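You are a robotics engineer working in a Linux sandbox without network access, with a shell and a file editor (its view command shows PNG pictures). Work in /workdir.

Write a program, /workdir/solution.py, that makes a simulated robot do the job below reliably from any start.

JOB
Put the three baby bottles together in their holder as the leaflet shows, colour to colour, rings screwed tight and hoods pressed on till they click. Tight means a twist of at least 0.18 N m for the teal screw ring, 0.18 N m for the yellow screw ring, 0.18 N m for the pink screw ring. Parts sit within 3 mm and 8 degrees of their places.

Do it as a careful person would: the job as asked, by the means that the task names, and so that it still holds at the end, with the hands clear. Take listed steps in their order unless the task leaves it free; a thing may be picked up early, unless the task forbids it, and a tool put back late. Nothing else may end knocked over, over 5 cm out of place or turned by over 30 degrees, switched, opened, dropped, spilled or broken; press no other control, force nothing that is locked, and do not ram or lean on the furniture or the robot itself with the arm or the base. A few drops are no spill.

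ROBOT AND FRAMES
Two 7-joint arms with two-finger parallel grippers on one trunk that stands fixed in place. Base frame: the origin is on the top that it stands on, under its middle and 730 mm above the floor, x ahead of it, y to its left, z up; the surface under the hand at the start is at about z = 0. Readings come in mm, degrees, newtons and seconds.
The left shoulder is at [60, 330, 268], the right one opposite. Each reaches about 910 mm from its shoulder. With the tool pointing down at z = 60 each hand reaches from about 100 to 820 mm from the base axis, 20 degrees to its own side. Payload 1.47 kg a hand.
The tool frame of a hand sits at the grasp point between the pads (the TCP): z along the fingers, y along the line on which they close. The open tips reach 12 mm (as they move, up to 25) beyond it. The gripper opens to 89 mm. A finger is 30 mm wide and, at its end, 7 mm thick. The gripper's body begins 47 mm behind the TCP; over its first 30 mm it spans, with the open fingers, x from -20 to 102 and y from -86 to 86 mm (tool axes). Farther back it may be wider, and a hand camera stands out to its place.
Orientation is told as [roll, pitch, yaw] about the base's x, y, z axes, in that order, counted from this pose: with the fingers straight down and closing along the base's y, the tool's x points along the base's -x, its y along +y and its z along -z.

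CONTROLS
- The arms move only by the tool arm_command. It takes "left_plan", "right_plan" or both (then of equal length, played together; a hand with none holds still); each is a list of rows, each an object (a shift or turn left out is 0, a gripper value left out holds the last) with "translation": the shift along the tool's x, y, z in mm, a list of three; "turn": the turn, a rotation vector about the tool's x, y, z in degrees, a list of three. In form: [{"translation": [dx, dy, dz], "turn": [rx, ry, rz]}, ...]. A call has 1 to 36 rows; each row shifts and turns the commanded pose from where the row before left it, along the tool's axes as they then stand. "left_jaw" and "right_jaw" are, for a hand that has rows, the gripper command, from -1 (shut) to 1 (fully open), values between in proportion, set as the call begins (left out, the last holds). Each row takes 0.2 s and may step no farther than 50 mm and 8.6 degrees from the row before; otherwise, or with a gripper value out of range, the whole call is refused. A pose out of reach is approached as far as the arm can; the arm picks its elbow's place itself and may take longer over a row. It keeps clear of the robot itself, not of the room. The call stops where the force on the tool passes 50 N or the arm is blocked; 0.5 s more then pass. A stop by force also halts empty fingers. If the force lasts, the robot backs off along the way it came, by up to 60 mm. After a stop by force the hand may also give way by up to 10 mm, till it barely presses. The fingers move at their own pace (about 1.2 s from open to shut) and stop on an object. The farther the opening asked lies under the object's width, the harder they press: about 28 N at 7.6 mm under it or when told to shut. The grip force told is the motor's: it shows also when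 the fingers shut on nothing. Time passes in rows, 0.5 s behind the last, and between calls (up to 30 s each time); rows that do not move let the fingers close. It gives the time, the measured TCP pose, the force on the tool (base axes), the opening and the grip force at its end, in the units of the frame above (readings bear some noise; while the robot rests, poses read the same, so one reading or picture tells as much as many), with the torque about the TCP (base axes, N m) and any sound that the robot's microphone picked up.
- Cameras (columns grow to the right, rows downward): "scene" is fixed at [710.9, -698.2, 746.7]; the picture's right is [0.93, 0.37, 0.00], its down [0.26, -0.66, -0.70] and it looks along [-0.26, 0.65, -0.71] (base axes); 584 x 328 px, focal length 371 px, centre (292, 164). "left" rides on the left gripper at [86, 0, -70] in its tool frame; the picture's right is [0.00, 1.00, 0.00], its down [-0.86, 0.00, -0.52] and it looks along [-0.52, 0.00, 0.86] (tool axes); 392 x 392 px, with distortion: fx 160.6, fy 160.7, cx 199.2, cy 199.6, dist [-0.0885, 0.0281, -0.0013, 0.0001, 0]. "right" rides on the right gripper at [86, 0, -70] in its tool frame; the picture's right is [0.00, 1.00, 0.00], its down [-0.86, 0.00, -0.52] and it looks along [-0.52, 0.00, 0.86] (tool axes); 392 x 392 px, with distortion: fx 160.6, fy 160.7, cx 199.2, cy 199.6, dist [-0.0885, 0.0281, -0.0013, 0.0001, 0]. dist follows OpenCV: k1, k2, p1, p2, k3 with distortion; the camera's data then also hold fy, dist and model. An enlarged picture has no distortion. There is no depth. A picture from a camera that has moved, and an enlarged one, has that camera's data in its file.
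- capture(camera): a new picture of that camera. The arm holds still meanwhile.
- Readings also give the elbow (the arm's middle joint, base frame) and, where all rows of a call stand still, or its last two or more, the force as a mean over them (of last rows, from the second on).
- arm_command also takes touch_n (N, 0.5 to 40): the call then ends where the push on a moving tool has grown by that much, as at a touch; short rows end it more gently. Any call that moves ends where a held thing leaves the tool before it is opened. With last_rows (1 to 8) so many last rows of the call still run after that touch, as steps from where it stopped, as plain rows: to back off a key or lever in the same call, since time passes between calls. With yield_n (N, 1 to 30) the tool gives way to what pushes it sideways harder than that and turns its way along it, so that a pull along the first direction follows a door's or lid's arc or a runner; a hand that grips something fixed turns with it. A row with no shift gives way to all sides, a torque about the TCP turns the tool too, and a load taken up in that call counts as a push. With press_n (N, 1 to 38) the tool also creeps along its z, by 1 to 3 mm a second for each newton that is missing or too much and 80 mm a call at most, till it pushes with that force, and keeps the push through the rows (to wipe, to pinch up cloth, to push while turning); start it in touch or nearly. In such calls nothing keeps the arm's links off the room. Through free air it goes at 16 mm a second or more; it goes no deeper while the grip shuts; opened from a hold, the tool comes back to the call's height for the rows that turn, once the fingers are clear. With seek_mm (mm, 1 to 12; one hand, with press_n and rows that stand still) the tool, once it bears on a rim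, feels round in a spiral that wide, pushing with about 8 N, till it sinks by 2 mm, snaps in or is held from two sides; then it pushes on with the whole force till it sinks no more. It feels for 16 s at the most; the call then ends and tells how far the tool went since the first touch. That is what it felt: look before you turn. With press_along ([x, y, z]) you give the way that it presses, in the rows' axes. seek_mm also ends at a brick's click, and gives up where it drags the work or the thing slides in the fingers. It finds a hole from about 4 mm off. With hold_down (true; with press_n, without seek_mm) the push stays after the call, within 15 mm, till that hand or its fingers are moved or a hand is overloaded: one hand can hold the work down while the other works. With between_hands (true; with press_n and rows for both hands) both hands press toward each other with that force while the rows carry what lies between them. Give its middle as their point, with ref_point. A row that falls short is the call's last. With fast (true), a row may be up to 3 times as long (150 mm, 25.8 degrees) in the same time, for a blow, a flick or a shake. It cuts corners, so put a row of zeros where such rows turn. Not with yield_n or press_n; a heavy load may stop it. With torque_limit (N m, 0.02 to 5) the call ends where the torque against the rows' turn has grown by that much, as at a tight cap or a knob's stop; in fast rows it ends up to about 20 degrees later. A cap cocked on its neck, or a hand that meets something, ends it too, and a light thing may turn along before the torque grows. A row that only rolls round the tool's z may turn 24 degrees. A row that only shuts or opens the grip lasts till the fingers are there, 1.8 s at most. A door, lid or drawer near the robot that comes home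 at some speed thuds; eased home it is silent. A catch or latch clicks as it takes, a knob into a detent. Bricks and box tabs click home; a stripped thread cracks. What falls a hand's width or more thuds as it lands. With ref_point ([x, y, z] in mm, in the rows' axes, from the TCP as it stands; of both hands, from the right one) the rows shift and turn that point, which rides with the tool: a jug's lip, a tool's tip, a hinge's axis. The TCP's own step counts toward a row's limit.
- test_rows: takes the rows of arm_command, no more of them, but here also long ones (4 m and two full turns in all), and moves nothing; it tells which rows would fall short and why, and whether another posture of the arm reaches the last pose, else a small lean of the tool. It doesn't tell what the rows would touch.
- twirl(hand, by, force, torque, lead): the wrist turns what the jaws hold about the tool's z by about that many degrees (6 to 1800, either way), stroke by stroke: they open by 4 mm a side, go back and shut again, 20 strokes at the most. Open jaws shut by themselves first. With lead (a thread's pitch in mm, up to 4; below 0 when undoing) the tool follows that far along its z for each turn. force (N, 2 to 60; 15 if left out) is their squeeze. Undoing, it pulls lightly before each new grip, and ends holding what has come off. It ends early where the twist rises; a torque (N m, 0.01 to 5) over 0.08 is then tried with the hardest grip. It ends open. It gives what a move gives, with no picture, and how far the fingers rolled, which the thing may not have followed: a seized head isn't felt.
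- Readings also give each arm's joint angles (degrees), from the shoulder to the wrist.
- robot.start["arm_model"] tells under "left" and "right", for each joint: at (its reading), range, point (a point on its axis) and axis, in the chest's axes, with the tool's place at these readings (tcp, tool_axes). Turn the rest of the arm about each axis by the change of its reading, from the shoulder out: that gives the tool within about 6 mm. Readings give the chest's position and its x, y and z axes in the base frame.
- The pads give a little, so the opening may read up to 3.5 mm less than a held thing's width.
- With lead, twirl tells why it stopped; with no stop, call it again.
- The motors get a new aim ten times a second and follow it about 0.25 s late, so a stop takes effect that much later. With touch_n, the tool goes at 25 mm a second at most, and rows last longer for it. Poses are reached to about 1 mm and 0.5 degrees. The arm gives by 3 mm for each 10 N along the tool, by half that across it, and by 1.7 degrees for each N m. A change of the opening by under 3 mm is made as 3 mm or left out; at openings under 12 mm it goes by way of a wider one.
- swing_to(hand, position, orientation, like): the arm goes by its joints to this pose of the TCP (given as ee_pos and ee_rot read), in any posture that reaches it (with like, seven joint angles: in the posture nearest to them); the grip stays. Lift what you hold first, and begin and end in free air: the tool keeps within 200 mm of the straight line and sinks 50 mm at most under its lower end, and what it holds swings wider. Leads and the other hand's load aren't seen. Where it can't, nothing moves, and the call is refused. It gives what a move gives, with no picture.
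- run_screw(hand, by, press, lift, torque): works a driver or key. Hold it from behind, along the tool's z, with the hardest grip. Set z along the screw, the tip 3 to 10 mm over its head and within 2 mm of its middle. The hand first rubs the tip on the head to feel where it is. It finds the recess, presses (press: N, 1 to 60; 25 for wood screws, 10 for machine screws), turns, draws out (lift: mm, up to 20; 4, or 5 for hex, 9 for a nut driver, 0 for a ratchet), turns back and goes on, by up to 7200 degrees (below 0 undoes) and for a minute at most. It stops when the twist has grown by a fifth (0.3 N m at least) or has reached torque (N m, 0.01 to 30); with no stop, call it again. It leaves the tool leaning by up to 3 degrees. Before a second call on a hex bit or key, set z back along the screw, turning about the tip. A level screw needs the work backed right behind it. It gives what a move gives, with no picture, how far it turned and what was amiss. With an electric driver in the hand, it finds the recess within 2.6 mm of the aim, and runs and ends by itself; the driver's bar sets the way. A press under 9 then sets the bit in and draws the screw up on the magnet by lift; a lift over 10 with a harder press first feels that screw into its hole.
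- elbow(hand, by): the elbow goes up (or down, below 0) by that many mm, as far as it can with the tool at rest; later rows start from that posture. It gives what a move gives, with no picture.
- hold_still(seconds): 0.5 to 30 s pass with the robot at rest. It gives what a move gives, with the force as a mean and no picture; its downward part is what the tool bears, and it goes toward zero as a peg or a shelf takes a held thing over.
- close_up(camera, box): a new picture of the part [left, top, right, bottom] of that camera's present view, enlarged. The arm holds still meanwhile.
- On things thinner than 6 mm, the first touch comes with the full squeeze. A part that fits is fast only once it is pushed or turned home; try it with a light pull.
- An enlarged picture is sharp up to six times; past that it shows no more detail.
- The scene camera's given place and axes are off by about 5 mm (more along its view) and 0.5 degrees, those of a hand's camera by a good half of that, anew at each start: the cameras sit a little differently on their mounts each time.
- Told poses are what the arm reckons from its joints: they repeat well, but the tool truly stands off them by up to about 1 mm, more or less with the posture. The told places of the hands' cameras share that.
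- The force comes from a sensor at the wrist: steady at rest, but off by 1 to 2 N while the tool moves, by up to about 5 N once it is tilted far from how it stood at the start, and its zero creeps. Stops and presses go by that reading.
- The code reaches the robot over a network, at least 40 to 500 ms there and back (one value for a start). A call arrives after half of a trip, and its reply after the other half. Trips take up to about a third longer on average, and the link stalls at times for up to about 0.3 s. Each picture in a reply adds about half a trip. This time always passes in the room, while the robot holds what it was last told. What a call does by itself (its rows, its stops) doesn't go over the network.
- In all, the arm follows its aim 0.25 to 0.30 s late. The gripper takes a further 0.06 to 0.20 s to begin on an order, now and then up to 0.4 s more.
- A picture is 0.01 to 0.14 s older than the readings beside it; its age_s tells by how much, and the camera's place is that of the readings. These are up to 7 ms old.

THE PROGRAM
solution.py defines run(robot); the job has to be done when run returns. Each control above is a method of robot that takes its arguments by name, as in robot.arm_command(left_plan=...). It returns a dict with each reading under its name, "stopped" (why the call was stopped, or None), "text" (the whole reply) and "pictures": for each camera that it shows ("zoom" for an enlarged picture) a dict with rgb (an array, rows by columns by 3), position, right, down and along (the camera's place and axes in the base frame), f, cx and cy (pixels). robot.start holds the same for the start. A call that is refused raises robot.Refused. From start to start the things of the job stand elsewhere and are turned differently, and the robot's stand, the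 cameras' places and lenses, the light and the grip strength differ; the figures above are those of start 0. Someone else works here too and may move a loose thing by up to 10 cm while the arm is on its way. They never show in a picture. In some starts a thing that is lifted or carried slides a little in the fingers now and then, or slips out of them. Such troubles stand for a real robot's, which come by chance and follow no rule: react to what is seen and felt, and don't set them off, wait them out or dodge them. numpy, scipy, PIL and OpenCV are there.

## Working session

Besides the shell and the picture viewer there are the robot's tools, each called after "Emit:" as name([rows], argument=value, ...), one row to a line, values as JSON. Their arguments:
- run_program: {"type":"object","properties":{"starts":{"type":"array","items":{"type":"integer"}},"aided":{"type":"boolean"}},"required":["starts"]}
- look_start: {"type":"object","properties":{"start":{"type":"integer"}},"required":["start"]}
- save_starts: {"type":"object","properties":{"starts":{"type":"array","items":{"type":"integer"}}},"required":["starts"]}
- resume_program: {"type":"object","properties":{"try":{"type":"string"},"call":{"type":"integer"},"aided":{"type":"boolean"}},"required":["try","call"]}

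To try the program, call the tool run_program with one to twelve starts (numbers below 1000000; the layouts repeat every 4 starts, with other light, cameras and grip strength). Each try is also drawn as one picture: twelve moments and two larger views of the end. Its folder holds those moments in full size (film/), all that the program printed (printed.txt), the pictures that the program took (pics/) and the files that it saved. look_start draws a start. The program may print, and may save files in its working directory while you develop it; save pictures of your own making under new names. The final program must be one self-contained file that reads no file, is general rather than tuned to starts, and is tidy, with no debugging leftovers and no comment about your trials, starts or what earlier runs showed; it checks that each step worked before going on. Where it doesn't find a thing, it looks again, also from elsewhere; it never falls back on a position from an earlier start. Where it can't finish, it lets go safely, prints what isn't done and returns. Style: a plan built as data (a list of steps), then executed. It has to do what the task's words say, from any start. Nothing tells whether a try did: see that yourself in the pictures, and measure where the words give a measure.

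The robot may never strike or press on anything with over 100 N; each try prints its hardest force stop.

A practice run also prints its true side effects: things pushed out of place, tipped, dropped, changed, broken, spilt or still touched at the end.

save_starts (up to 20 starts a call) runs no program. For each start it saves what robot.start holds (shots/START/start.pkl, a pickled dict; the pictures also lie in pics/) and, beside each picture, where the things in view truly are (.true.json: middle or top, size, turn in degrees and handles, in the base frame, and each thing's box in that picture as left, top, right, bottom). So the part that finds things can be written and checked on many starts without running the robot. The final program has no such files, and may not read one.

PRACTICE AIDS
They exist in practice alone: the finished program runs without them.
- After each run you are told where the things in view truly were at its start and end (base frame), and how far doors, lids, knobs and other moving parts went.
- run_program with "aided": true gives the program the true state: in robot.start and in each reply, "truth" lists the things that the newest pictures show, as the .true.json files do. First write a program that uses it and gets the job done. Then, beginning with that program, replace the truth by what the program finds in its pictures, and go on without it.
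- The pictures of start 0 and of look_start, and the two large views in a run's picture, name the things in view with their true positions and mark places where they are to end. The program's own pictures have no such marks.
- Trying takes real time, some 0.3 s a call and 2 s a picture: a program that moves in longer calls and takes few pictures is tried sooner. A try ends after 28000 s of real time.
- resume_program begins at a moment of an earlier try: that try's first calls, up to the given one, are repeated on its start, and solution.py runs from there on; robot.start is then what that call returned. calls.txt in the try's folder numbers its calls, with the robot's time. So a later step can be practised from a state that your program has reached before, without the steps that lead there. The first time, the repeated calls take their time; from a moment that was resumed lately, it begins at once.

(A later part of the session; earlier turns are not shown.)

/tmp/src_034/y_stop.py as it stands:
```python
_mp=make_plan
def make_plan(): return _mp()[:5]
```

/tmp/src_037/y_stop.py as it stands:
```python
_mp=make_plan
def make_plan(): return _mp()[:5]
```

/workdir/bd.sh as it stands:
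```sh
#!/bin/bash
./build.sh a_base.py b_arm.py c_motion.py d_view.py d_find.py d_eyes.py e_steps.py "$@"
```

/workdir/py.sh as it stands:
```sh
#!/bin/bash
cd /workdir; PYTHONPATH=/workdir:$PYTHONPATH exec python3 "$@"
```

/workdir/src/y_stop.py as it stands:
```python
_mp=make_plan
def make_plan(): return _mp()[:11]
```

```bash
cd /workdir; sed -n 330,580p src/e_steps.py
```

```text
        """Turns the ring to the end of its thread, pushing so that the bottle stays behind."""
        hands, kind = self.hands, KINDS["ring"]
        ways = []
        for sweep in (240.0, 180.0, 120.0):
            def poses(heading):
                position = ring.foot + UP * kind.grip
                turning = [(position, pointing_down(heading - turn)) for turn in np.arange(0, sweep + 1, 30.0)]
                return self.from_above(ring.foot, turning[0], FINGER_REACH)[:2] + turning
            for hand in HANDS:
                ways += hands.ways(hand, [poses(heading) for heading in HEADINGS[::2]], hand_balls(kind.wide),
                                   self.bench.stack(ring.colour), bonus=np.full(len(HEADINGS), sweep / 15))
            if ways and max(way.merit for way in ways) > sweep / 15:
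                break
        way = hands.begin(sorted(ways, key=lambda way: -way.merit))
        hand = way.hand
        self.eyes.confirm(hand, ring)
        turns = [axes for _, axes in way.poses[2:]]
        sink = PITCH * (len(turns) - 1) / 12
        position = ring.foot + UP * (kind.grip + 1)
        hands.move(hand, [(np.r_[position[:2], way.poses[1][0][2]], turns[0])], kind.wide)
        if hands.move(hand, [(position, turns[0])], touch=5, step=10):
            raise Trouble(f"the fingers met something at the {ring}")
        sunk = max(0.0, kind.seat - 1 - ring.foot[2])
        for _ in range(int(12 / sink)):
            hands.settle(hand, (position, turns[0]), 0.7, tries=1)
            hands.grip(hand, kind.shut)
            free = hands.aim[hand][0]
            pressed = free + 7 * self.inward(hand)
            hands.move(hand, [(pressed, turns[0])], step=3.5, rest=1)
            before = hands.pose(hand)[0][2]
            hands.move(hand, [(pressed - UP * sink * k / (len(turns) - 1), axes) for k, axes in enumerate(turns)][1:], turn=15)
            gain = before - hands.pose(hand)[0][2]
            sunk, ring.foot = sunk + gain, ring.foot - UP * gain
            hands.move(hand, [(np.r_[free[:2], hands.pose(hand)[0][2] + 1], turns[-1])])
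            hands.grip(hand, kind.wide)
            if sunk > 3.2 and gain < 0.6 * sink or sunk > 5.3:
                break
            position = np.r_[position[:2], max(ring.foot[2], RING_HOME) + kind.grip + 1]
            hands.move(hand, [(position, axes) for axes in turns[::-1]][1:], turn=15)
        hands.rise(hand, way.poses[1][0][2])
        if (self.eyes.seat_height(hand, ring) or np.inf) > RING_HOME + 2:
            raise Trouble(f"the {ring} has not run down its thread")
        ring.stage = RUN_DOWN

    def ways_to_tighten(self, ring):
        """Pairs of ways: for one hand to hold the bottle from the side, for the other to turn the ring."""
        hands, row = self.hands, azimuth(self.bench.row)
        waist, top = np.r_[ring.foot[:2], 66.0], ring.foot + UP * (KINDS["ring"].grip + 1)
        pairs = []
        for side in (row + 90, row - 90):
            holding, turning = [], []
            for off, lean in ((0, 52), (0, 48), (-6, 52), (6, 52)):
                axes, out = pointing_down(side + off, lean), level(side + off)
                end = waist - 13 * axes[:, 2]
                holding.append([(end + out * back + UP * up, axes) for back, up in ((30, 125), (25, 80), (12, 20), (0, 0))])
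            for off in (0, -10, 10):
                axes = spin(UP, off) @ pointing_down(side + 180, 3)
                first, last = spin(UP, 12) @ axes, spin(UP, -12) @ axes
                turning.append([(top - 45 * level(side) + UP * 70, first), (top + UP * 45, first), (top, first), (top, last)])
            for holder in HANDS:
                turner = hands.other(holder)
                holds = hands.ways(holder, holding, hand_balls(70), self.bench.stack(ring.colour)[1:])[:12]
                turns = hands.ways(turner, turning, hand_balls(60), self.bench.stack(ring.colour))[:24]
                for hold in holds:
                    fixed = hands.body(holder, hold.postures[-1:], hand_balls(52))[0]
                    for turn in turns:
                        gap = gap_between(hands.body(turner, turn.postures, hand_balls(60)), fixed).min()
                        if gap > 0:
                            pairs.append((hold.merit + turn.merit + 2 * min(gap, 12), hold, turn))
        return [pair[1:] for pair in sorted(pairs, key=lambda pair: -pair[0])]

    def twist_ring(self, ring, way):
        """Turns a ring on in short strokes until the wrist feels the twist aimed at; gives the twist."""
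        hands, hand, first = self.hands, way.hand, way.poses[2][1]
        self.eyes.confirm(hand, ring)
        top = ring.foot + UP * (KINDS["ring"].grip + 1)
        hands.move(hand, [(top + UP * 45, first)], 60)
        try:
            if hands.move(hand, [(top, first)], touch=6, step=10):
                raise Trouble(f"the fingers met something at the {ring}")
            hands.settle(hand, (top, first), 0.8, tries=1)
            top = hands.aim[hand][0]
            for _ in range(16):
                zero = hands.moment(hand)[2]
                hands.grip(hand, 34)
                for angle in (6, 12, 18, 24):
                    hands.move(hand, [(top, spin(UP, -angle) @ first)], rest=2)
                    if hands.moment(hand)[2] - zero > TWIST_AIMED:
                        return hands.moment(hand)[2] - zero
                hands.grip(hand, 60)
                hands.move(hand, [(top, first)], turn=12)
            return 0.0
        finally:
            hands.grip(hand, 60)
            hands.move(hand, [(top + UP * 45, first), way.poses[0]])

    def tighten(self, ring):
        """One hand holds the bottle from the side while the other twists the ring."""
        hands, pairs = self.hands, self.ways_to_tighten(ring)
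        if not pairs:
            raise Trouble(f"the {ring.colour} bottle cannot be held from the side")
        hold, turn = pairs[0]
        holder, turner = hold.hand, turn.hand
        hands.begin([hold], hand_balls(70))
        hands.move(holder, hold.poses[1:2], 70)
        if hands.move(holder, hold.poses[2:], touch=8, step=10):
            ring.lost = True
            raise Trouble(f"the fingers met something beside the {ring.colour} bottle")
        try:
            hands.settle(holder, hold.poses[-1], 0.8, tries=1)
            hands.grip(holder, 40)
            if not hands.grips(holder):
                ring.lost = True
                raise Trouble(f"the fingers did not shut on the {ring.colour} bottle")
            hands.go(turner, turn.postures[0], turn.poses[0])
            twist = self.twist_ring(ring, turn)
        finally:
            leaving = np.vstack([hands.between(a, b) for a, b in zip(hold.postures, hold.postures[1:])])
            hands.stand_aside(turner, hands.body(holder, leaving, hand_balls(70)).reshape(-1, 4))
            hands.grip(holder, 70)
            hands.move(holder, hold.poses[-2::-1], step=20)
        if twist < TWIST_AIMED:
            raise Trouble(f"the {ring} has not come tight")
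        print(f"The {ring} took a twist of {twist:.2f} N m.")
        ring.stage = FAST

    # Pressing a hood on.

    def press(self, hood):
        hands = self.hands
        top = hood.foot + UP * (KINDS["hood"].height + FINGER_REACH)
        choices = [self.from_above(hood.foot, (top, pointing_down(heading)), FINGER_REACH) for heading in HEADINGS]
        ways = [way for hand in HANDS for way in hands.ways(hand, choices, hand_balls(0), self.bench.stack(hood.colour))]
        way = hands.begin(sorted(ways, key=lambda way: -way.merit))
        hand, axes = way.hand, way.poses[0][1]
        self.eyes.confirm(hand, hood)
        top = hood.foot + UP * (KINDS["hood"].height + FINGER_REACH)
        hands.grip(hand, 0)
        hands.move(hand, [(np.r_[top[:2], way.poses[1][0][2]], axes), (top + UP * 8, axes)])
        hands.settle(hand, (top, axes), 0.7)
        zero = hands.force(hand)
        hands.move(hand, [hands.shifted(hand, -UP * 16)], touch=3, step=3)
        hands.sounds.clear()
        for _ in range(16):
            drift = (hands.pose(hand)[0] - top) * [1, 1, 0]
            push = (hands.force(hand) - zero)[2]
            if hands.sounds or push > 45:
                break
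            hands.move(hand, [hands.shifted(hand, np.clip((47 - push) / 3.5, 0.7, 3.5) * self.inward(hand) - 0.7 * drift)], rest=1)
        hands.move(hand, [(top + UP * 4, axes), (top + UP * 40, axes)], step=10)
        hands.grip(hand, 60)
        if not hands.sounds:
            raise Trouble(f"the {hood} has not clicked")
        hood.stage = FAST

    # Beginning, mending and ending.

    def survey(self, _):
        self.eyes.survey()
        self.surveyed = True

    def withdraw(self):
        """Opens the hands that hold no part, and lifts both off the work; the upper one first."""
        hands = self.hands
        for hand in sorted(HANDS, key=lambda hand: -hands.pose(hand)[0][2]):
            if hands.holds[hand]:
                hands.move(hand, [], rest=4)
                if not hands.grips(hand):
                    hands.holds[hand].part.lost = True
                    hands.disown(hand)
            if not hands.holds[hand] and hands.opening(hand) < 56:
                hands.grip(hand, max(hands.opening(hand) + 16, 50))
            position = hands.pose(hand)[0]
            load = KINDS[hands.holds[hand].part.kind].grip + 20 if hands.holds[hand] else FINGER_REACH
            hands.rise(hand, self.bench.top_near(position, position, 110) + load + 40)

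    def recover(self):
        """Gets clear after a trouble, and finds what has gone astray."""
        bench = self.bench
        self.withdraw()
        if self.surveyed:
            if any(part.lost and (part.stage > LOOSE or np.linalg.norm((part.middle - bench.holder)[:2]) < 125) for part in bench.parts):
                self.eyes.review_holder()
            self.eyes.search(bench.parts)

    def finish(self):
        """Puts down what is still held, and takes the hands clear."""
        self.withdraw()
        for hand in HANDS:
            if self.hands.holds[hand]:
                self.put_down(hand)
        for hand in HANDS:
            self.hands.rise(hand, 280)

    def has_done(self, step):
        if step.kind is None:
            return self.surveyed
        return self.bench.find(step.kind, step.colour).stage >= step.stage

    def do(self, step):
        step.action(self, step.kind and self.bench.find(step.kind, step.colour))


# ---------------------------------------------------------------- the plan

# A step is done when the part of this kind and colour has come to this stage.
Step = namedtuple("Step", "says action kind colour stage", defaults=[None] * 3)
MOST_TRIES = 14


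def make_plan():
    """The leaflet's steps in their order, each for all three bottles."""
    plan = [Step("find the parts", Assembler.survey)]
    for kind, says in (("bottle", "stand the {} bottle in its hole"), ("vent", "put a vent into the {} bottle"),
                       ("nipple", "set a nipple on the {} bottle")):
        plan += [Step(says.format(colour), Assembler.fit, kind, colour, SET) for colour in COLOURS]
    for colour in COLOURS:
        plan += [Step(f"set the {colour} ring on", Assembler.fit, "ring", colour, SET),
                 Step(f"screw the {colour} ring down", Assembler.run_down, "ring", colour, RUN_DOWN),
                 Step(f"tighten the {colour} ring", Assembler.tighten, "ring", colour, FAST)]
    for colour in COLOURS:
        plan += [Step(f"set the {colour} hood on", Assembler.fit, "hood", colour, SET),
                 Step(f"press the {colour} hood till it clicks", Assembler.press, "hood", colour, FAST)]
    return plan


def run(robot):
    """Works at the first step that is not done, until none is left or one has failed too often."""
    assembler, plan, tries, troubled = Assembler(robot), make_plan(), Counter(), False
    while undone := [step for step in plan if not assembler.has_done(step)]:
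        step = undone[0]
        if tries[step] >= MOST_TRIES:
            break
        try:
            if troubled or assembler.surveyed and any(part.lost for part in assembler.bench.parts):
                assembler.recover()
                troubled = False
            else:
                print(f"Next: {step.says}.")
                assembler.do(step)
                tries[step] += 1
        except Trouble as trouble:
            print(f"Trouble: {trouble}.")
            assembler.hands.shun_last_way()
            tries[step], troubled = tries[step] + 1, True
    try:
        assembler.finish()
    except Trouble as trouble:
        print(f"Trouble: {trouble}.")
    print("Not done: " + "; ".join(step.says for step in undone) + "." if undone else "All three bottles are put together.")
```

```bash
cd /workdir; cat src/d_view.py
```

```text
# ---------------------------------------------------------------- what things look like

# Half sections of the round things, from the underside round the outside to the top and down
# inside: radius, height, the hue of the face that follows, and whether the corner shows as a line.
SECTIONS = {
    "hole": [(44, -34, None, None), (44, 0, "white", None), (32.6, 0, "own", True), (27, 0, "other", True),
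             (27, -28, "other", False), (0, -28, None, None), (0, -34, None, None)],
    "bottle": [(0, 0, "white", False), (24, 0, "white", False), (25.8, 3.7, "white", False),
               (26.2, 36.3, "own", True), (26.2, 70, "white", True), (25.1, 75.8, "white", False),
               (23.1, 80.8, "white", False), (18.8, 85, "white", False), (20, 87, "white", False),
               (20.1, 95.7, "white", True), (17, 95.7, "white", True), (17, 4, "white", False), (0, 4, None, None)],
    "vent": [(0, 0, "own", False), (4.9, 0, "own", False), (4.9, 52, "own", False), (13, 52, "own", False),
             (16.3, 60, "own", False), (20.2, 60, "own", False), (20.2, 64, "own", True), (9.5, 64, "own", False),
             (9.5, 67, "own", False), (2.8, 67, None, True), (2.8, 60, None, None), (0, 60, None, None)],
    "nipple": [(0, 14, "own", None), (12, 0, "own", False), (20.2, 0, "own", False), (20.3, 3, "own", False),
               (15.4, 3, "own", False), (15.4, 12, "own", False), (12.1, 19.8, "own", False), (6.3, 25, "own", False),
               (5.1, 30, "own", False), (5.7, 35, "own", False), (4, 39, "own", False), (0, 39, None, None)],
    "ring": [(21, 0, "own", True), (26.2, 0, "own", False), (26.2, 12.3, "own", True), (23.7, 12.3, "own", False),
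             (23.8, 20.3, "own", True), (15.8, 21, None, True), (16, 18, None, False), (21, 18, None, None)],
    "hood": [(24.5, 0, "own", True), (26.8, 0, "own", False), (26.7, 8, "own", False), (26.2, 38, "own", False),
             (25.3, 43, "own", False), (23, 46, "own", False), (15, 48, "own", False), (0, 48, None, None),
             (0, 46, "own", None), (24, 42, "own", None)],
}
SECTION_CELL = 0.25

# Points on a thing, in its own frame: its edges with their directions; patches of its faces with
# their hues and their sizes as seen; and points that show just outside its outline.
Sketch = namedtuple("Sketch", "edges tangents patches hues sizes halo")


@cache
def section_mask(kind):
    mask = np.zeros((600, 200), np.uint8)
    corners = np.array([corner[:2] for corner in SECTIONS[kind]], float) + [0, 40]
    cv2.fillPoly(mask, [np.round(corners / SECTION_CELL).astype(np.int32)], 1)
    return cv2.erode(mask, np.ones((3, 3))) > 0


def behind_part(kind, points, eye):
    """Which points (in a part's frame) the part hides from the eye."""
    rays, mask = unit(eye - points), section_mask(kind)
    nearest = (([0, 0, KINDS[kind].height / 2] - points) * rays).sum(1)
    steps = np.maximum(nearest - 55, 0.8)[:, None] + np.arange(0, 110, 1.3)
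    passed = points[:, None] + steps[..., None] * rays[:, None]
    rows = np.clip((passed[..., 2] + 40) / SECTION_CELL + 0.5, 0, 599).astype(int)
    columns = np.clip(np.hypot(passed[..., 0], passed[..., 1]) / SECTION_CELL + 0.5, 0, 199).astype(int)
    return mask[rows, columns].any(1)


def exposed(part, points):
    """The stem of a standing vent is inside its stand or its bottle."""
    return (points[:, 2] > 50) | (part.kind != "vent" or part.held or not part.upright)


def behind_balls(balls, points, eye):
    lengths = np.linalg.norm(points - eye, axis=1)
    offsets = balls[:, :3] - eye
    along = np.clip(unit(points - eye) @ offsets.T, 0, None)
    misses = (offsets ** 2).sum(1) - along ** 2
    return ((misses < balls[:, 3] ** 2) & (along > 0) & (along < lengths[:, None] + 0.5 * balls[:, 3])).any(1)


def sketch_of(kind, eye, spacing):
    """What the eye (in the part's frame) sees of a part that stands alone."""
    section = SECTIONS[kind]
    corners = np.array([corner[:2] for corner in section], float)
    sides = np.roll(corners, -1, 0) - corners
    normals = unit(sides[:, ::-1] * [1, -1])
    bearing, away = azimuth(eye), max(np.hypot(eye[0], eye[1]), 1e-6)

    def around(flat, angles):
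        return flat[..., :1] * level(angles) + flat[..., 1:] * UP

    def facing(k, angles):
        return ((eye - around(corners[k], angles)) * around(normals[k], angles)).sum(-1)

    def circle(radius, step):
        count = int(2 * np.pi * radius / step) + 5
        return bearing + (np.arange(count) + 0.5) * 360 / count

    edges, tangents, outline, patches, hues, sizes = [], [], [], [], [], []
    for k, (radius, _, hue, lined) in enumerate(section):
        angles = circle(radius, spacing)
        before, after = facing(k - 1, angles) > 0, facing(k, angles) > 0
        shown = ((before != after) | (before & (lined is True))) & (radius > 0) & (lined is not None)
        edges.append(around(corners[k], angles[shown]))
        tangents.append(level(angles[shown] + 90))
        outline.append((before != after)[shown])
        if hue is None:
            continue
        length = np.linalg.norm(sides[k])
        grazing = (normals[k] @ (corners[k] - [0, eye[2]])) / (normals[k, 0] * away + 1e-9)
        count = round(length / spacing)
        for sign in (1, -1) if abs(grazing) < 1 and count else ():
            angle = np.full(count, bearing + sign * np.degrees(np.arccos(grazing)))
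            edges.append(around(corners[k] + np.outer((np.arange(count) + 0.5) / count, sides[k]), angle))
            tangents.append(around(sides[k] / length, angle))
            outline.append(np.ones(count, bool))
        count = int(length / 7) + 1
        for share in (np.arange(count) + 0.5) / count:
            middle = corners[k] + share * sides[k]
            angles = circle(middle[0], 8.0)
            size = facing(k, angles) / np.linalg.norm(eye) * length / count * 2 * np.pi * middle[0] / len(angles)
            patches.append(around(middle, angles[size > 3]))
            sizes.append(size[size > 3])
            hues += [hue] * len(sizes[-1])
    edges, tangents, outline, patches, sizes = map(np.concatenate, (edges, tangents, outline, patches, sizes))
    seen, lit = ~behind_part(kind, edges, eye), ~behind_part(kind, patches, eye)
    rim = edges[seen & outline]
    aside = 4 * unit(np.cross(tangents[seen & outline], eye - rim))
    halo = np.vstack([rim + aside, rim - aside])
    halo = halo[~behind_part(kind, halo - 50 * unit(eye - halo), eye)]
    return Sketch(edges[seen], tangents[seen], patches[lit], np.array(hues)[lit], sizes[lit], halo)


# ---------------------------------------------------------------- cameras

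def tint_of(rgb):
    """The colour that white things have in a picture."""
    tint, pixels = np.array([1.06, 1.0, 0.9]), cv2.blur(rgb, (3, 3)).reshape(-1, 3) + 1.0
    for paleness in (0.2, 0.12):
        balanced = pixels / tint
        pale = pixels[(np.ptp(balanced, axis=1) < paleness * balanced.max(1)) & (balanced.min(1) > 110) & (pixels.max(1) < 245)]
        if len(pale) > 500:
            tint = np.median(pale / pale[:, 1:2], 0)
    return tint


class View:
    """A picture with the camera that took it; axes has the camera's right, down and along as columns.

    Balls (of the robot) and others (parts) are what may stand in the way of a thing.
    """

    def __init__(self, picture, tint):
        self.colours = cv2.GaussianBlur((picture["rgb"] / tint).astype(np.float32), (0, 0), 0.8)
        self.position = np.array(picture["position"], float)
        self.axes = Rotation.from_matrix(np.transpose([picture[name] for name in ("right", "down", "along")])).as_matrix()
        self.focal = np.array([picture["f"], picture.get("fy", picture["f"])])
        self.centre = np.array([picture["cx"], picture["cy"]])
        self.distortion = np.array(picture.get("dist", np.zeros(5)), float)
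        self.size = np.array(self.colours.shape[1::-1])
        self.balls, self.others = np.zeros((0, 4)), []

    @cached_property
    def grain(self):
        """For each pixel, the squares (xx, xy, yy) of the colour's slope; a plain edge has a sum of 1."""
        slopes = np.stack(np.gradient(self.colours, axis=(1, 0)), 2) * 2
        slopes /= np.linalg.norm(self.colours, axis=2)[..., None, None] + 80
        products = (slopes[:, :, [0, 0, 1]] * slopes[:, :, [0, 1, 1]]).sum(3)
        return products / ((products[..., 0] + products[..., 2])[..., None] + EDGE_CONTRAST ** 2)

    @cached_property
    def hues(self):
        """For each hue, how surely each pixel has it."""
        angle, saturation, value = cv2.split(cv2.cvtColor(self.colours, cv2.COLOR_RGB2HSV))
        chroma = saturation * value

        def near(middle, half):
            return ramp(np.abs(wrap(angle - middle)), 1.7 * half, half)

        pale = max(70.0, 0.46 * np.percentile(value, 95))
        warm = ramp(saturation, 0.15, 0.3) * ramp(chroma, 12, 26)
        # A nipple has the hue of wood; on wood it shows only by having edges in all directions.
        scale = self.focal[0] * max(-self.axes[2, 2], 0.3) / self.position[2]
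        xx, xy, yy = cv2.split(cv2.GaussianBlur(self.grain, (0, 0), 10 * scale))
        shapely = ramp((xx + yy) / 2 - np.hypot((xx - yy) / 2, xy), 0.05 / max(1.0, scale), 0.11 / max(1.0, scale))
        on_wood = ramp(cv2.blur(near(38, 16) * warm, (int(80 * scale) + 1,) * 2), 0.3, 0.5)
        tan = near(41, 9) * warm * ramp(saturation, 1.0, 0.8)
        return {"teal": near(176, 16) * ramp(saturation, 0.15, 0.35) * ramp(chroma, 12, 24),
                "pink": near(346, 16) * ramp(saturation, 0.1, 0.25) * ramp(chroma, 14, 28),
                "blue": near(214, 10) * ramp(saturation, 0.25, 0.42) * ramp(chroma, 28, 46),
                "yellow": near(47, 10) * warm * ramp(saturation * angle, 22, 33),
                "tan": tan,
                "knob": tan * (1 - on_wood * (1 - shapely)),
                "wood": warm * (1 - on_wood * shapely),
                "warm": near(38, 16) * warm,
                "dark": ramp(value, 1.4 * pale, 0.9 * pale) * ramp(chroma, 32, 20),
                "white": ramp(saturation, 0.28, 0.15) * ramp(value, 0.85 * pale, 1.15 * pale)}

    def corrected(self, error):
        """The same picture, with the camera shifted and turned in its own axes."""
        view = copy(self)
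        view.position = self.position + self.axes @ error[:3]
        view.axes = self.axes @ Rotation.from_rotvec(error[3:], degrees=True).as_matrix()
        return view

    def without(self, *parts):
        """The same view, in which these parts hide nothing."""
        view = copy(self)
        view.hues, view.others = self.hues, [other for other in self.others if other not in parts]
        return view

    def project(self, points):
        """Pixel coordinates of points; those far off the camera's axis land outside the picture."""
        local = (points - self.position) @ self.axes
        depth = np.maximum(local[..., 2:], 0.3 * np.hypot(local[..., :1], local[..., 1:2]) + 1e-6)
        flat = local[..., :2] / depth
        if self.distortion.any():
            k1, k2, p1, p2, k3 = self.distortion
            square = (flat ** 2).sum(-1, keepdims=True)
            flat = flat * (1 + square * (k1 + square * (k2 + square * k3)) + 2 * flat @ [[p2], [p1]]) + square * [p2, p1]
        return self.centre + self.focal * flat

    def scale(self, points):
        """Pixels to a millimetre at these points."""
        return self.focal[0] / np.maximum((points - self.position) @ self.axes[:, 2], 20.0)

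    def contains(self, pixels):
        return ((pixels > 1) & (pixels < self.size - 1)).all(-1)

    def shows(self, points):
        """Which points are in the picture, hidden neither by the robot nor by a part."""
        shown = self.contains(self.project(points)) & ~behind_balls(self.balls, points, self.position)
        for other in self.others:
            near = shown & behind_balls(np.r_[other.middle, 56.0][None], points, self.position)
            if near.any():
                shown[near] = ~behind_part(other.kind, other.to_own(points[near]), other.to_own(self.position))
        return shown

    @staticmethod
    def sample(image, pixels):
        flat = (pixels.reshape(-1, pixels.shape[-2], 2) - 0.5).astype(np.float32)
        values = cv2.remap(image, flat, None, cv2.INTER_LINEAR, borderMode=cv2.BORDER_REPLICATE)
        return values.reshape(pixels.shape[:-1] + image.shape[2:])

    def edge_strengths(self, pixels, normals, blur):
        """How plain an edge with these normals shows at each pixel or about blur pixels from it, from 0 to 1."""
        products = self.sample(cv2.GaussianBlur(self.grain, (0, 0), blur), pixels)
        x, y = normals.T
        return products[..., 0] * (x * x - 0.3) + products[..., 1] * 2 * x * y + products[..., 2] * (y * y - 0.3)

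    def edges_across(self, pixels, normals, reach):
        """Edges on lines across these pixels: their distances in pixels, and their strengths from 0 to 1."""
        steps = np.arange(-np.ceil(reach) - 2, np.ceil(reach) + 3)
        along = normals[:, None, ::-1] * [1, -1]
        lines = pixels[:, None] + steps[:, None] * normals[:, None]
        colours = sum(self.sample(self.colours, lines + shift * along) for shift in (-1.2, 0, 1.2)) / 3
        slope = np.linalg.norm(colours[:, 2:] - colours[:, :-2], axis=2)
        slope /= np.linalg.norm(colours[:, 1:-1], axis=2) + 80
        before, here, after = slope[:, :-2], slope[:, 1:-1], slope[:, 2:]
        peak = (here > before) & (here >= after)
        between = np.where(peak, (before - after) / np.minimum(2 * (before - 2 * here + after), -1e-9), 0)
        return steps[2:-2] + between, peak * here ** 2 / (here ** 2 + EDGE_CONTRAST ** 2)


# ---------------------------------------------------------------- fitting models to edges

EDGE_CONTRAST = 0.07

# Edge points and their directions in a body's frame, and a function that gives, for any value
# of the unknowns, the view, and the body's origin and axes.
Outline = namedtuple("Outline", "points tangents placing")


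def outline_of(view, part, placing):
    sketch = sketch_of(part.kind, part.to_own(view.position), 2.0)
    shown = view.shows(part.to_base(sketch.edges)) & exposed(part, sketch.edges)
    return Outline(sketch.edges[shown], sketch.tangents[shown], placing)


def align(outlines_at, spread, reaches):
    """Finds the unknowns that lay the outlines on edges of the pictures.

    They start at zero and are believed to lie within spread of it. Each round looks for edges
    within one of the reaches (mm). Also gives the share of the outlines that has found an edge.
    """
    spread, unknowns, support = np.array(spread, float), np.zeros(len(spread)), 0.0
    for reach in reaches:
        groups = []
        for points, tangents, placing in outlines_at(unknowns):
            def pixels_at(values, shift=0.0):
                view, origin, axes = placing(values)
                return view.project(origin + (points + shift) @ axes.T)
            if len(points):
                view, origin, axes = placing(unknowns)
                pixels, scale = pixels_at(unknowns), view.scale(origin + points @ axes.T)[:, None]
                normals = unit((pixels_at(unknowns, 0.1 * tangents) - pixels)[:, ::-1] * [1, -1])
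                effect = np.stack([((pixels_at(unknowns + 0.01 * step) - pixels) * normals).sum(1) * 100
                                   for step in np.eye(len(spread))], 1)
                distances, strengths = view.edges_across(pixels, normals, 1.5 * reach * np.median(scale) + 1)
                groups.append((effect / scale, distances / scale, strengths, 0.7 / scale))
        if not groups:
            return unknowns, 0.0
        change = np.zeros(len(spread))
        for width in reach * np.array([0.6, 0.6, 0.45, 0.45, 0.35, 0.35, 0.25, 0.25, 0.25]):
            matrix, vector, found = np.diag(spread ** -2), -unknowns / spread ** 2, []
            for effect, distances, strengths, finest in groups:
                widths = np.maximum(width, finest)
                shares = strengths * np.exp(-0.5 * ((distances - (effect @ change)[:, None]) / widths) ** 2)
                total = shares.sum(1)
                weights = total / (total + 0.25) / (widths[:, 0] ** 2 + 1.0)
                matrix += (effect.T * weights) @ effect
                vector += (effect.T * weights) @ ((shares * distances).sum(1) / (total + 1e-9))
                found.append(shares.max(1))
            change = np.linalg.solve(matrix, vector)
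        unknowns, support = unknowns + change, np.concatenate(found).mean()
    return unknowns, support
```

```bash
cd /workdir; cat src/d_find.py; cat src/y_log.py; cat src/y_lay.py
```

```text
# ---------------------------------------------------------------- finding things in a picture

# The slants at which a part comes to rest on its side.
LYING = {"bottle": [90.0], "vent": [75.7], "nipple": [114.5], "ring": [90.0, 109.5], "hood": [90.0]}
TABLE_X, TABLE_Y = np.arange(-100.0, 950.0, 5.0), np.arange(-750.0, 750.0, 5.0)
GOOD_HUES, GOOD_EDGES, GOOD_PRINT = 0.4, 0.3, 0.55
# The print on the leaflet, from its middle: the rules between the panels; the rows of headings; blank rows.
RULES, INKED_ROWS, BLANK_ROWS = (-198, -99, 0, 99, 198), (134, 112, -19), (148, 86, -4, -45, -136)

# A pose that a part may have, and how well the picture bears it out.
Match = namedtuple("Match", "merit part")


def square(half, step):
    """Level shifts."""
    steps = np.arange(-(half // step), half // step + 1) * step
    return lattice(steps, steps, [0.0])


def rate(view, part, shifts):
    """How well the hues agree with the part after each shift, up to 1; and how much of it shows."""
    sketch = sketch_of(part.kind, part.to_own(view.position), 5.0)
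    sizes = sketch.sizes * exposed(part, sketch.patches)
    patches, halo = part.to_base(sketch.patches), part.to_base(sketch.halo[exposed(part, sketch.halo)])
    whole, sizes = sizes.sum(), sizes * view.shows(patches)

    def share(hue, points, weights=None):
        if not len(points):
            return np.zeros(len(shifts))
        return np.average(view.sample(view.hues[hue], view.project(points + shifts[:, None])), 1, weights)

    def agreement(own_hue, outer_hue):
        fits, weights = [np.zeros(len(shifts))], [1e-6]
        for name, hue in (("own", own_hue), ("white", "white")):
            chosen = (sketch.hues == name) & (sizes > 0)
            fits.append(share(hue, patches[chosen], sizes[chosen]))
            weights.append(np.sqrt(sizes[chosen].sum()) * (3 if name == "own" and part.kind == "hole" else 1))
        return np.average(fits, 0, weights) - share(outer_hue, halo)

    halo = patches[(sketch.hues == "other") & (sizes > 0)] if part.kind == "hole" else halo[view.shows(halo)]
    if part.kind == "nipple":
        merits = np.maximum(agreement("tan", "warm"), agreement("knob", "wood"))
    else:
        merits = agreement(part.hue, part.hue)
    if part.kind == "bottle" and part.stage == LOOSE:
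        merits -= 0.5 * share("white", halo)
    shown = sizes.sum() / max(whole, 1e-6)
    return merits * min(1.0, shown / 0.5), shown


def slide(view, part, shifts):
    """The part, shifted to where its hues agree best."""
    merits, _ = rate(view, part, shifts)
    return Match(merits.max(), replace(part, foot=part.foot + shifts[merits.argmax()]))


def snap(view, part, spread, axes=np.eye(3)):
    """The part, moved onto the edges in the picture.

    Spread tells how far it may shift along the axes, turn about them and (in percent) flatten along the second.
    """
    def moved(values):
        turned = part.turned(Rotation.from_rotvec(axes @ values[3:6], degrees=True).as_matrix())
        flatten = np.eye(3) + np.outer(axes[:, 1], axes[:, 1]) * values[6] / 100
        return replace(turned, foot=turned.foot + axes @ values[:3], squeeze=flatten @ part.squeeze)

    def placing(values):
        there = moved(values)
        return view, there.foot, there.frame

    finest = max(0.8, 1.5 / view.scale(part.middle))
    values, support = align(lambda values: [outline_of(view, moved(values), placing)],
                            np.maximum(spread, 1e-3), (2.5 + finest, 1.8 * finest, finest))
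    return Match(support, moved(values))


def best(matches):
    return max(matches, key=lambda match: match.merit)


def resting(part, axis, spot):
    """A loose part that rests with this axis on the floor at a spot, with its middle over it."""
    corners = np.array([corner[:2] for corner in SECTIONS[part.kind]])
    lowest = (corners @ [-np.hypot(*axis[:2]), axis[2]]).min()
    foot = spot - axis * KINDS[part.kind].height / 2 * [1, 1, 0] - UP * lowest
    return replace(part, foot=foot, axis=axis, held=False, lost=False, squeeze=np.eye(3))


def any_way_up(part, spot):
    """The part at a spot: upright, upside down, and lying on its side in every direction."""
    if part.kind == "hole":
        return [replace(part, foot=np.r_[spot[:2], HOLDER_TOP], lost=False)]
    return [resting(part, axis, spot) for axis in np.vstack([UP, -UP, *(tilted(tilt, 18) for tilt in LYING[part.kind])])]


def leaning(part, spot):
    """The part at a spot, as it may stand if it leans on something."""
    return [resting(part, axis, spot) for tilt in range(18, 180, 18)
            for axis in tilted(tilt, round(18 * np.sin(np.radians(tilt))))]


def table_grid(view, height):
    ground = lattice(TABLE_X, TABLE_Y, [height]).reshape(len(TABLE_X), -1, 3)
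    return ground, view.project(ground)


def best_place(merits_of, place, stages):
    """Searches places (x, y, heading) on ever finer grids, each given as counts and sizes of its steps."""
    for counts, step in stages:
        places = place + lattice(*(np.arange(-count, count + 1) for count in counts)) * step
        merits = np.concatenate([merits_of(some, step[0]) for some in np.array_split(places, len(places) // 3000 + 1)])
        place = places[merits.argmax()]
    return place, merits.max()


def border(width, length, count=9):
    """Points round a rectangle."""
    steps = np.linspace(-0.9, 0.9, count)
    return np.vstack([lattice(steps, [-1, 1], [0]), lattice([-1, 1], steps, [0])]) * [width / 2, length / 2, 0]


def find_board(view):
    """Corners of the dark board that the parts are laid out on."""
    def lay(places, points):
        return places[:, None] * [1, 1, 0] + BOARD_TOP * UP + points @ spin(UP, -places[:, 2])

    def merits_of(places, step):
        inner = np.vstack([border(*BOARD_SIZE * 0.5), border(*BOARD_SIZE - 2 * step)])
        inner, outer = (view.sample(dark, view.project(lay(places, points))).mean(1)
                        for points in (inner, border(*BOARD_SIZE + 2 * step)))
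        return inner - 0.5 * outer

    dark = np.pad((view.hues["dark"] - view.hues["warm"])[1:-1, 1:-1], 1)
    place, _ = best_place(merits_of, np.array([400.0, 0.0, 0.0]), [((10, 13, 15), (30, 30, 6)), ((5, 5, 5), (8, 8, 1.5))])
    return lay(place[None], np.array([[1, 1], [1, -1], [-1, -1], [-1, 1]]) * BOARD_SIZE / 2 @ np.eye(2, 3))[0, :, :2].astype(np.float32)


def blots(view, hue, board, count=16):
    """Rays through the most striking patches of a hue that are about as large as a part; those on the board first."""
    ground, pixels = table_grid(view, 35.0)
    here = view.sample(view.hues[hue], pixels)
    contrast = cv2.GaussianBlur(here, (0, 0), 2.2) * ramp(cv2.blur(here, (25, 25)), 0.9, 0.3) * view.contains(pixels)
    peaks = (contrast == cv2.dilate(contrast, np.ones((7, 7)))) & (contrast > 0.05)
    spots = ground[peaks]
    merits = contrast[peaks] + [inside(board, spot) > 0 for spot in spots]
    spots = spots[np.argsort(-merits)]
    return spots[view.shows(spots + 60 * unit(view.position - spots))][:count] - view.position


def on_ray(view, part, ray):
    """The part at the height that it has, with its coloured bulk on the ray."""
    return replace(part, foot=part.foot + view.position + ray * (part.bulk[2] - view.position[2]) / ray[2] - part.bulk)


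def scan(view, wanted, poses_of, board):
    """Looks all over the picture for the wanted parts, in the poses given for each; maps parts to what was found."""
    rays = [(hue, ray) for hue in {part.hue for part in wanted} for ray in blots(view, hue, board)]
    known, merits = {}, np.zeros((len(wanted), len(rays)))
    for row, part in enumerate(wanted):
        for column, (hue, ray) in enumerate(rays):
            key = part.kind, part.stage, column
            if hue == part.hue and key not in known:
                shifts = square(0.85 * KINDS[part.kind].radius, 5.5)
                match = best(slide(view, on_ray(view, pose, ray), shifts) for pose in poses_of(part))
                if match.merit > GOOD_HUES / 2:
                    match = slide(view, match.part, square(6, 2.0))
                    support = snap(view, match.part, (2, 2, 0, 0, 0, 0, 0)).merit
                    taken = any(other.kind != "hole" and same_spot(view, other, match.part) for other in view.others)
                    astray = inside(board, match.part.middle) < 0
                    match = Match(0.7 * match.merit + 0.5 * support - 0.2 * astray - taken, match.part)
                known[key] = match
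            merits[row, column] = known[key].merit if hue == part.hue else 0.0
    while True:
        found = {(row, column): known[wanted[row].kind, wanted[row].stage, column]
                 for row, column in zip(*linear_sum_assignment(np.maximum(merits, GOOD_HUES), maximize=True))
                 if merits[row, column] > GOOD_HUES}
        clashes = [min(a, b, key=merits.__getitem__) for a, b in combinations(found, 2)
                   if same_spot(view, found[a].part, found[b].part)]
        if not clashes:
            return {wanted[row]: match for (row, _), match in found.items()}
        merits[clashes[0]] = 0.0


def same_spot(view, a, b):
    rays = unit([a.middle - view.position, b.middle - view.position])
    return np.linalg.norm(rays[0] - rays[1]) * np.linalg.norm(a.middle - view.position) < 28


def find_leaflet(view, board, near=None):
    """Place of the white sheet with ruled panels that leans beside the board, and how well its print shows there."""
    scale = view.scale(np.array([250.0, 0.0, 130.0]) if near is None else leaflet_frame(near)[0])
    grey, sight = view.colours.mean(2) + 20, np.pad(np.full(view.size[::-1] - 2, 1e4, np.float32), 1)
    for ball in sorted(view.balls, key=lambda ball: view.scale(ball[:3])):
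        middle, radius = np.clip(view.project(ball[:3]), -5000, 5000), 1.1 * ball[3] * view.scale(ball[:3])
        cv2.circle(sight, middle.astype(int).tolist(), int(radius), float((ball[:3] - view.position) @ view.axes[:, 2]), -1)
    paper = cv2.GaussianBlur(view.hues["white"], (0, 0), 8 * scale)
    ink = ramp(grey / cv2.morphologyEx(grey, cv2.MORPH_CLOSE, np.ones((int(6 * scale) * 2 + 1,) * 2)), 0.98, 0.88)
    ink = cv2.GaussianBlur(ink.astype(np.float32), (0, 0), scale)
    rules, across = lattice(RULES, np.linspace(-140, 120, 16), [0]), np.linspace(-190, 190, 25)

    def seen(image, places, points, on_sheet=True):
        """The image's mean at those of the sheet's points that the robot does not cover, and their share."""
        middles, axes = leaflet_frame(places)
        points = middles[:, None] + points @ np.swapaxes(axes, 1, 2)
        pixels, faces_camera = view.project(points), ((view.position - middles) * axes[..., 2]).sum(1) > 0
        shown = view.sample(sight, pixels) > ((points - view.position) @ view.axes[:, 2] if on_sheet else 9e3)
        return (view.sample(image, pixels) * shown).sum(1) / (shown.sum(1) + 1), shown.mean(1) * faces_camera

    def contrast(full, blank):
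        return (full[0] - blank[0]) * full[1]

    def by_paper(places, step):
        inner = np.vstack([border(*LEAFLET_SIZE * 0.5), border(*LEAFLET_SIZE - 2 * step - 8)])
        return contrast(seen(paper, places, inner), seen(paper, places, border(*LEAFLET_SIZE + 2 * step + 8), False))

    def by_print(places, _):
        pairs = [(rules, np.vstack([rules - [6, 0, 0], rules + [6, 0, 0]])),
                 (lattice(across, INKED_ROWS, [0]), lattice(across, BLANK_ROWS, [0]))]
        return 0.4 * by_paper(places, 10) + sum(contrast(seen(ink, places, full), seen(ink, places, blank)) for full, blank in pairs)

    starts = [near]
    if near is None:
        spots = [spot for spot in lattice(TABLE_X[::5], TABLE_Y[::5]) if -250 < inside(board, spot) < 15]
        places = np.array([(*spot, heading) for spot in spots for heading in range(-180, 180, 10)])
        merits, starts = np.concatenate([by_paper(some, 25) for some in np.array_split(places, 40)]), []
        for _ in range(6):
            place = places[merits.argmax()]
            merits[(np.abs(places - place)[:, :2].max(1) < 70) & (np.abs(wrap(places[:, 2] - place[2])) < 25)] = -1
            starts.append(best_place(by_paper, place, [((4, 4, 4), (10, 10, 4))])[0])
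    for _ in range(2):
        stages = [((14, 14, 6), (4, 4, 1.5)), ((4, 4, 4), (1.3, 1.3, 0.5))]
        place, merit = max((best_place(by_print, start, stages) for start in starts), key=lambda found: found[1])
        starts = [place + panels * RULES[3] * level(place[2] + 90) for panels in (0, -1, 1)]
    return place, merit


def rate_edges(view, part, shifts, blur):
    """How much of the part's outline lies on edges after each shift, or within blur of them."""
    points, tangents, _ = outline_of(view, part, None)
    if not len(points):
        return np.zeros(len(shifts))
    pixels = view.project(part.to_base(points))
    normals = unit((view.project(part.to_base(points + 0.1 * tangents)) - pixels)[:, ::-1] * [1, -1])
    pixels = view.project(part.to_base(points) + shifts[:, None])
    return view.edge_strengths(pixels, normals, blur * view.scale(part.middle)).mean(1)


def trace(view, part, shifts):
    """The part, after those three of the shifts that lay most of its outline on edges; no two are alike."""
    merits, found = rate_edges(view, part, shifts, 0.6), []
    for _ in range(3):
        shift = shifts[merits.argmax()]
        found.append(replace(part, foot=part.foot + shift))
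        merits[np.linalg.norm(shifts - shift, axis=1) < 3] = -1
    return found


def snap_best(view, starts, spread, axes=np.eye(3)):
    """Snaps from each of the starts; the first is the likeliest, and wins a close contest."""
    first, *others = (snap(view, start, spread, axes) for start in starts)
    return best([Match(first.merit + 0.025, first.part), *others])


def verdict(view, match):
    """Joins the support by edges with that by hues; above 1 the part is taken to be there."""
    hues, _ = rate(view, match.part, np.zeros((1, 3)))
    return Match(min(match.merit / GOOD_EDGES, 2 * hues[0] / GOOD_HUES), match.part)


def fit_resting(view, part, reach):
    """Fits a part that rests within reach of where it is thought to be."""
    starts = [*trace(view, part, square(reach, 1.2)), slide(view, part, square(reach, 3.0)).part]
    spread = (2, 2, 0.3, 0, 0, 0, 0) if abs(part.axis[2]) > 0.9999 else (2, 2, 1.5, 3, 3, 6, 0)
    return verdict(view, snap_best(view, starts, spread))


def fit_fallen(view, poses, reach):
    """Fits of a part that has about one of these poses."""
    shifts, rough = square(reach, 2.0), []
    for pose in poses:
        merits = rate(view, pose, shifts)[0] + 5 * rate_edges(view, pose, shifts, 1.0)
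        rough.append(Match(merits.max(), replace(pose, foot=pose.foot + shifts[merits.argmax()])))
    rough.sort(key=lambda match: -match.merit)
    level_ones = [match for match in rough[10:] if abs(match.part.axis[2]) > 0.9999]
    return [fit_resting(view, match.part, 5) for match in rough[:10] + level_ones]


def fit_seated(view, part):
    """Fits a part that has been set on another; it may have caught higher up, or askew."""
    def fit(pose, shifts):
        return verdict(view, snap_best(view, [pose, *trace(view, pose, shifts)], (1.5, 1.5, 1.5, 2, 2, 0, 0)))

    match = fit(part, lattice(np.arange(-4, 5), np.arange(-4, 5), np.arange(-1, 14)))
    if match.merit > 1.4:
        return match
    askew = [fit(part.turned(spin(level(heading), tilt)), 1.5 * lattice(np.arange(-5, 6), np.arange(-5, 6), np.arange(14)))
             for tilt in (12, 24) for heading in range(0, 360, 45)]
    return best([match, *(Match(other.merit - 0.2, other.part) for other in askew)])


def fit_held(view, part, axes):
    """Fits a part that is between the jaws of a tool with these axes, and may have slid or tipped there."""
    def fit(pose):
        starts = [pose, *trace(view, pose, lattice(np.arange(-6, 7), [-1, 0, 1], np.arange(-4, 15)) @ axes.T)]
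        match = snap_best(view, starts, (1.2, 1, 2, 0.7, 2.5, 0, 2.5), axes)
        return Match(match.merit / GOOD_EDGES, match.part)

    match = fit(part)
    if match.merit > 1.7:
        return match
    tipped = [fit(part.turned(spin(axes[:, 1], tilt))) for tilt in (-30, -20, -10, 10, 20, 30, 180)]
    return best([match, *(Match(other.merit - 0.2, other.part) for other in tipped)])
import pickle, time, builtins
NAMES={"vented bottle":"bottle","vent tube":"vent","bottle nipple":"nipple","screw ring":"ring","bottle hood":"hood"}
def things(truth):
    out=[]
    for t in truth or []:
        for n,k in NAMES.items():
            if n in t["name"]:
                c=t["name"].split()[0]; c=c if c in COLOURS else None
                out.append((k,c,np.array(t["centre"],float),t))
        if t["name"]=="bottle holder":
            for c,v in zip(COLOURS,(-86,0,86)): out.append(("hole",c,np.r_[t["centre"][:2],43.0]+v*level(t["yaw"]),t))
    return out
class Logged:
    """Development wrapper: logs each call."""
    def __init__(s, robot):
        s.r=robot; s.start=robot.start; s.Refused=robot.Refused; s.n=globals().get('N0',0); s.last=robot.start; s.f=open("log.txt","w"); s.truth=None
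    def note(s,*a):
        s.f.write(" ".join(str(x) for x in a)+"\n"); s.f.flush()
    def __getattr__(s,name):
        fn=getattr(s.r,name)
        def call(**kw):
            s.n+=1
            try: r=fn(**kw)
            except s.Refused as e:
                s.note(s.n,name,"REFUSED",e,kw); raise
            h=kw.get("hand") or ("left" if "left_plan" in kw else "right" if "right_plan" in kw else None)
            if h:
                s.last=r
                o={k.replace(h+"_",""):(len(v) if k.endswith("plan") else round((v+1)*44.5) if k.endswith("jaw") else v) for k,v in kw.items() if k not in("hand","position","orientation","like","press_along")}
                j=np.round(r[h+"_joint angles"]).astype(int).tolist()
                ex=f" want {np.round(kw['like']).astype(int).tolist()}" if "like" in kw and np.abs(np.array(kw["like"])-j).max()>3 else ""
                s.note(f"{s.n} [{r['time_s']:.0f}] {h[0]} {name[:5]} {o if o else ''} p{r[h+'_ee_pos']} r{r[h+'_ee_rot']} F{r[h+'_wrist_force']} M{r[h+'_moment']} w{r[h+'_grip_width']} g{r[h+'_grasp_force']} J{j}{ex}".replace("'","").replace(", ",","),(r["stopped"] or "")[:(400 if "seek_mm" in kw else 90)],r.get("heard") or "")
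                if "seek_mm" in kw: s.note("   text",r["text"].split("time_s")[0][:400].replace("\n"," "))
            else:
                s.note(s.n,name,kw.get("camera",""),r.get("heard") or ""); s.truth=r.get("truth")
            s.reply=r
            return r
        return call
def off(part):
    T=[t for t in things(LOG.truth) if t[0]==part.kind and t[1] in(part.colour,None)]
    if not T: return ""
    t=min(T,key=lambda t:np.linalg.norm(t[2]-part.middle))
    return f"err {np.round(part.middle-t[2],1).tolist()} true tilt {t[3]['tilt']} yaw {t[3]['yaw']}"
def _wrap(name):
    fn=globals()[name]
    def w(view,part,*a):
        r=fn(view,part,*a); m=best(r) if isinstance(r,list) else r; p=m.part
        if not _depth[0] or name=="fit_fallen":
            LOG.note(f"   {name} {p.kind} {p.colour} m {m.merit:.2f} at {np.round(p.foot,1).tolist()} tilt {slant(p.axis):.0f} az {azimuth(p.axis):.0f}",off(p))
            if m.merit<1.15 or name=="fit_fallen":
                v=copy(view); v.__dict__.pop("hues",None); v.colours=np.clip(v.colours,0,255).astype(np.uint8)
                pickle.dump(dict(view=dict(vars(v),others=[vars(o) for o in v.others]),part=vars(part) if name!="fit_fallen" else [vars(q) for q in part],args=a,fit=vars(p),truth=LOG.truth),open(f"f{LOG.n:04d}_{name}_{p.kind}.pkl","wb"))
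        return r
    def deep(view,part,*a):
        _depth[0]+=1
        try: return w(view,part,*a)
        finally: _depth[0]-=1
    globals()[name]=deep if name=="fit_fallen" else w
_depth=[0]
for _n in ("fit_resting","fit_fallen","fit_seated","fit_held"): _wrap(_n)
_scan=scan
def scan(view,wanted,*a):
    F=_scan(view,wanted,*a)
    LOG.note("   scan for",len(wanted),"found",len(F),[f"{p.kind} {p.colour} {np.round(m.part.middle).tolist()} tilt {slant(m.part.axis):.0f} m {m.merit:.2f}" for p,m in F.items()] if len(F)<5 else "")
    return F
_survey=Eyes.survey
def _s(self):
    _survey(self); LOG.note("   leaflet",np.round(self.bench.leaflet,1).tolist(),"errors",{k:np.round(v,2).tolist() for k,v in self.errors.items()})
Eyes.survey=_s
_do=Assembler.do
def _d(self,step):
    pickle.dump(dict(parts=[vars(p) for p in self.bench.parts],bench={k:v for k,v in vars(self.bench).items() if k not in("parts","holes")},errors=self.eyes.errors,tints=self.eyes.tints,lenses={k:{a:b for a,b in vars(v).items() if a!="colours"} for k,v in self.eyes.lenses.items()},surveyed=self.surveyed,holds={h:v and (self.bench.parts.index(v.part),v.foot,v.axis) for h,v in self.hands.holds.items()}),open(f"s{LOG.n:04d}.pkl","wb"))
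    return _do(self,step)
Assembler.do=_d
_run=run
def run(robot):
    global LOG, print
    LOG=Logged(robot); t=time.time(); c=time.process_time()
    pickle.dump(globals().get("START0",robot.start),open("start.pkl","wb"))
    def print(*a):
        LOG.note("##",*a)
        if not str(a[0]).startswith(("Next","The ")): builtins.print(f"[{LOG.n} {LOG.last['time_s']:.0f}]",*a)
    try: _run(LOG)
    finally: print(f"real: {time.time()-t:.0f} s, cpu {time.process_time()-c:.0f} s")
_nudge=Assembler.nudge
def _n(self,part,ways):
    LOG.note("## nudge",part,"from",np.round(part.middle).tolist(),"by",np.round(ways[0].poses[-1][0]-ways[0].poses[2][0]).tolist()); _nudge(self,part,ways)
Assembler.nudge=_n
# practice only: sets parts down gently in odd places and poses, then forgets where they are
LAY_P=dict(bottle=.3,vent=.3,nipple=.5,ring=.35,hood=.35)
_fit=Assembler.fit; _laid=Counter(); _rng=[]; MOST_TRIES=18
def _shove(self,part,gutter):
    B=self.bench; strokes=np.arange(0,130,3.); choices=[]; gains=[]
    for course in HEADINGS:
        shifts=np.outer(strokes,level(course)); balls=part.balls+np.pad(shifts,((0,0),(0,1)))[:,None]
        gaps,others=(B.gap_to_things(balls,[part]),B.gap_to_leaflet(balls))[::-1 if gutter else 1]; hit=np.flatnonzero(gaps<3)
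        if not len(hit) or hit[0]==0 or others[:hit[0]].min()<5: continue
        touched=part.bulk-level(course)*((part.bulk-part.bounds)@level(course)).max()
        for heading in course+np.array([0,180]):
            axes=pointing_down(heading); start=np.r_[touched[:2],max(part.middle[2]-10,12)]-22*level(course)-25*axes[:,2]
            choices.append(self.from_above(part.middle,(start,axes),25)+[(start+shifts[hit[0]]+14*level(course),axes)])
            gains.append(-.1*strokes[hit[0]]+15*(B.beside_holder(balls[hit[0]]).min()<12))
    ways=sorted([w for h in HANDS if choices for w in self.hands.ways(h,choices,hand_balls(0),[part],bonus=gains)],key=lambda w:-w.merit)
    if ways: self.nudge(part,ways); LOG.note("## SHOVED to",np.round(part.middle).tolist())
def _lay(self,part):
    hands,bench,rng=self.hands,self.bench,_rng[0]
    grasps=useful_grasps(part)
    if part.upright and part.kind in("ring","hood","nipple"): grasps=[Grasp([pointing_down(h,30.) for h in HEADINGS],*grasps[0][1:])]+grasps
    found=next((f for g in grasps if (f:=self.ways_to_pick(part,[g]))),None)
    if not found: return _fit(self,part)
    a,b=part.middle.copy(),bench.base_of(part).foot
    hand=self.pick(*found[1:]); self.check_hold(hand); hold=hands.holds[hand]; hands.held(hand)
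    off_board=rng.random()<(.5 if part.kind=="nipple" else .15); near=rng.random()<.5; gutter=rng.random()<.4
    for k in range(400):
        believed=a+(b-a)*rng.random(); spot=believed+np.r_[rng.normal(size=2)*100,0]; e=inside(bench.board,spot)
        if gutter and k<300:
            if bench.gap_to_leaflet(np.r_[spot[:2],20,0][None])>110 or e<10: continue
        elif k<200 and (off_board!=(e<0) or near and not off_board and bench.gap_to_things(np.r_[spot[:2],20,0][None],[part])>50) or e<-60: continue
        if bench.beside_holder(spot)<20: continue
        spot[2]=9 if e>-10 else 0
        lean=rng.choice([-55.,-55.,-55.,-45.,35.] if slant(-hold.axis)>60 else [-55.,-55.,-55.,-50.,0.]); axes=pointing_down(rng.random()*360,lean)
        ways=hands.ways(hand,[self.bringing(hold,resting(part,axes@hold.axis,spot+UP),axes)],hands.bulk(hand,KINDS[part.kind].wide,hold),[part])
        if ways and ways[0].merit>-30: break
    else: return
    position,axes=hands.begin(ways).poses[-1]
    hands.move(hand,[(np.r_[position[:2],hands.aim[hand][0][2]],axes)])
    if not hands.move(hand,[(position+25*UP,axes)],touch=4,step=10): hands.move(hand,[(position-12*UP,axes)],touch=3,step=3)
    self.let_go(hand); tilt=slant(part.axis)
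    if gutter or rng.random()<.6:
        part.lost=True; self.eyes.examine(part,part)
        if not part.lost and not part.upright: _shove(self,part,gutter)
    part.lost,part.foot,part.axis=True,np.r_[believed[:2],120.],UP.copy()
    LOG.note(f"## LAID {part} at {np.round(spot).tolist()} tilt {tilt:.0f} edge {e:.0f}")
def _f(self,part):
    if not _rng: _rng.append(np.random.default_rng(int(LOG.start["pictures"]["scene"]["rgb"].sum())))
    p=[LAY_P[part.kind],.25,0][_laid[part]]
    if not any(self.hands.holds.values()) and _rng[0].random()<p:
        _laid[part]+=1; return _lay(self,part)
    if _laid[part]<1 or _rng[0].random()<.5: _laid[part]=2
    return _fit(self,part)
Assembler.fit=_f
```

```bash
cd /workdir; ./bd.sh y_log.py; time timeout 500 ./py.sh mc.py 106 6 2>&1 | tail -20
```

```text
[(('bottle', True, 3), 2), (('hood', True, 3), 1), (('vent', True, 1), 1), (('vent', True, 2), 2)]
real	0m19.887s
user	0m19.787s
sys	0m0.438s
```

```bash
cd /workdir; ./stop.sh 1; ./bd.sh y_log.py y_stop.py; python3 -c "import solution"
```

```text
(no output)
```

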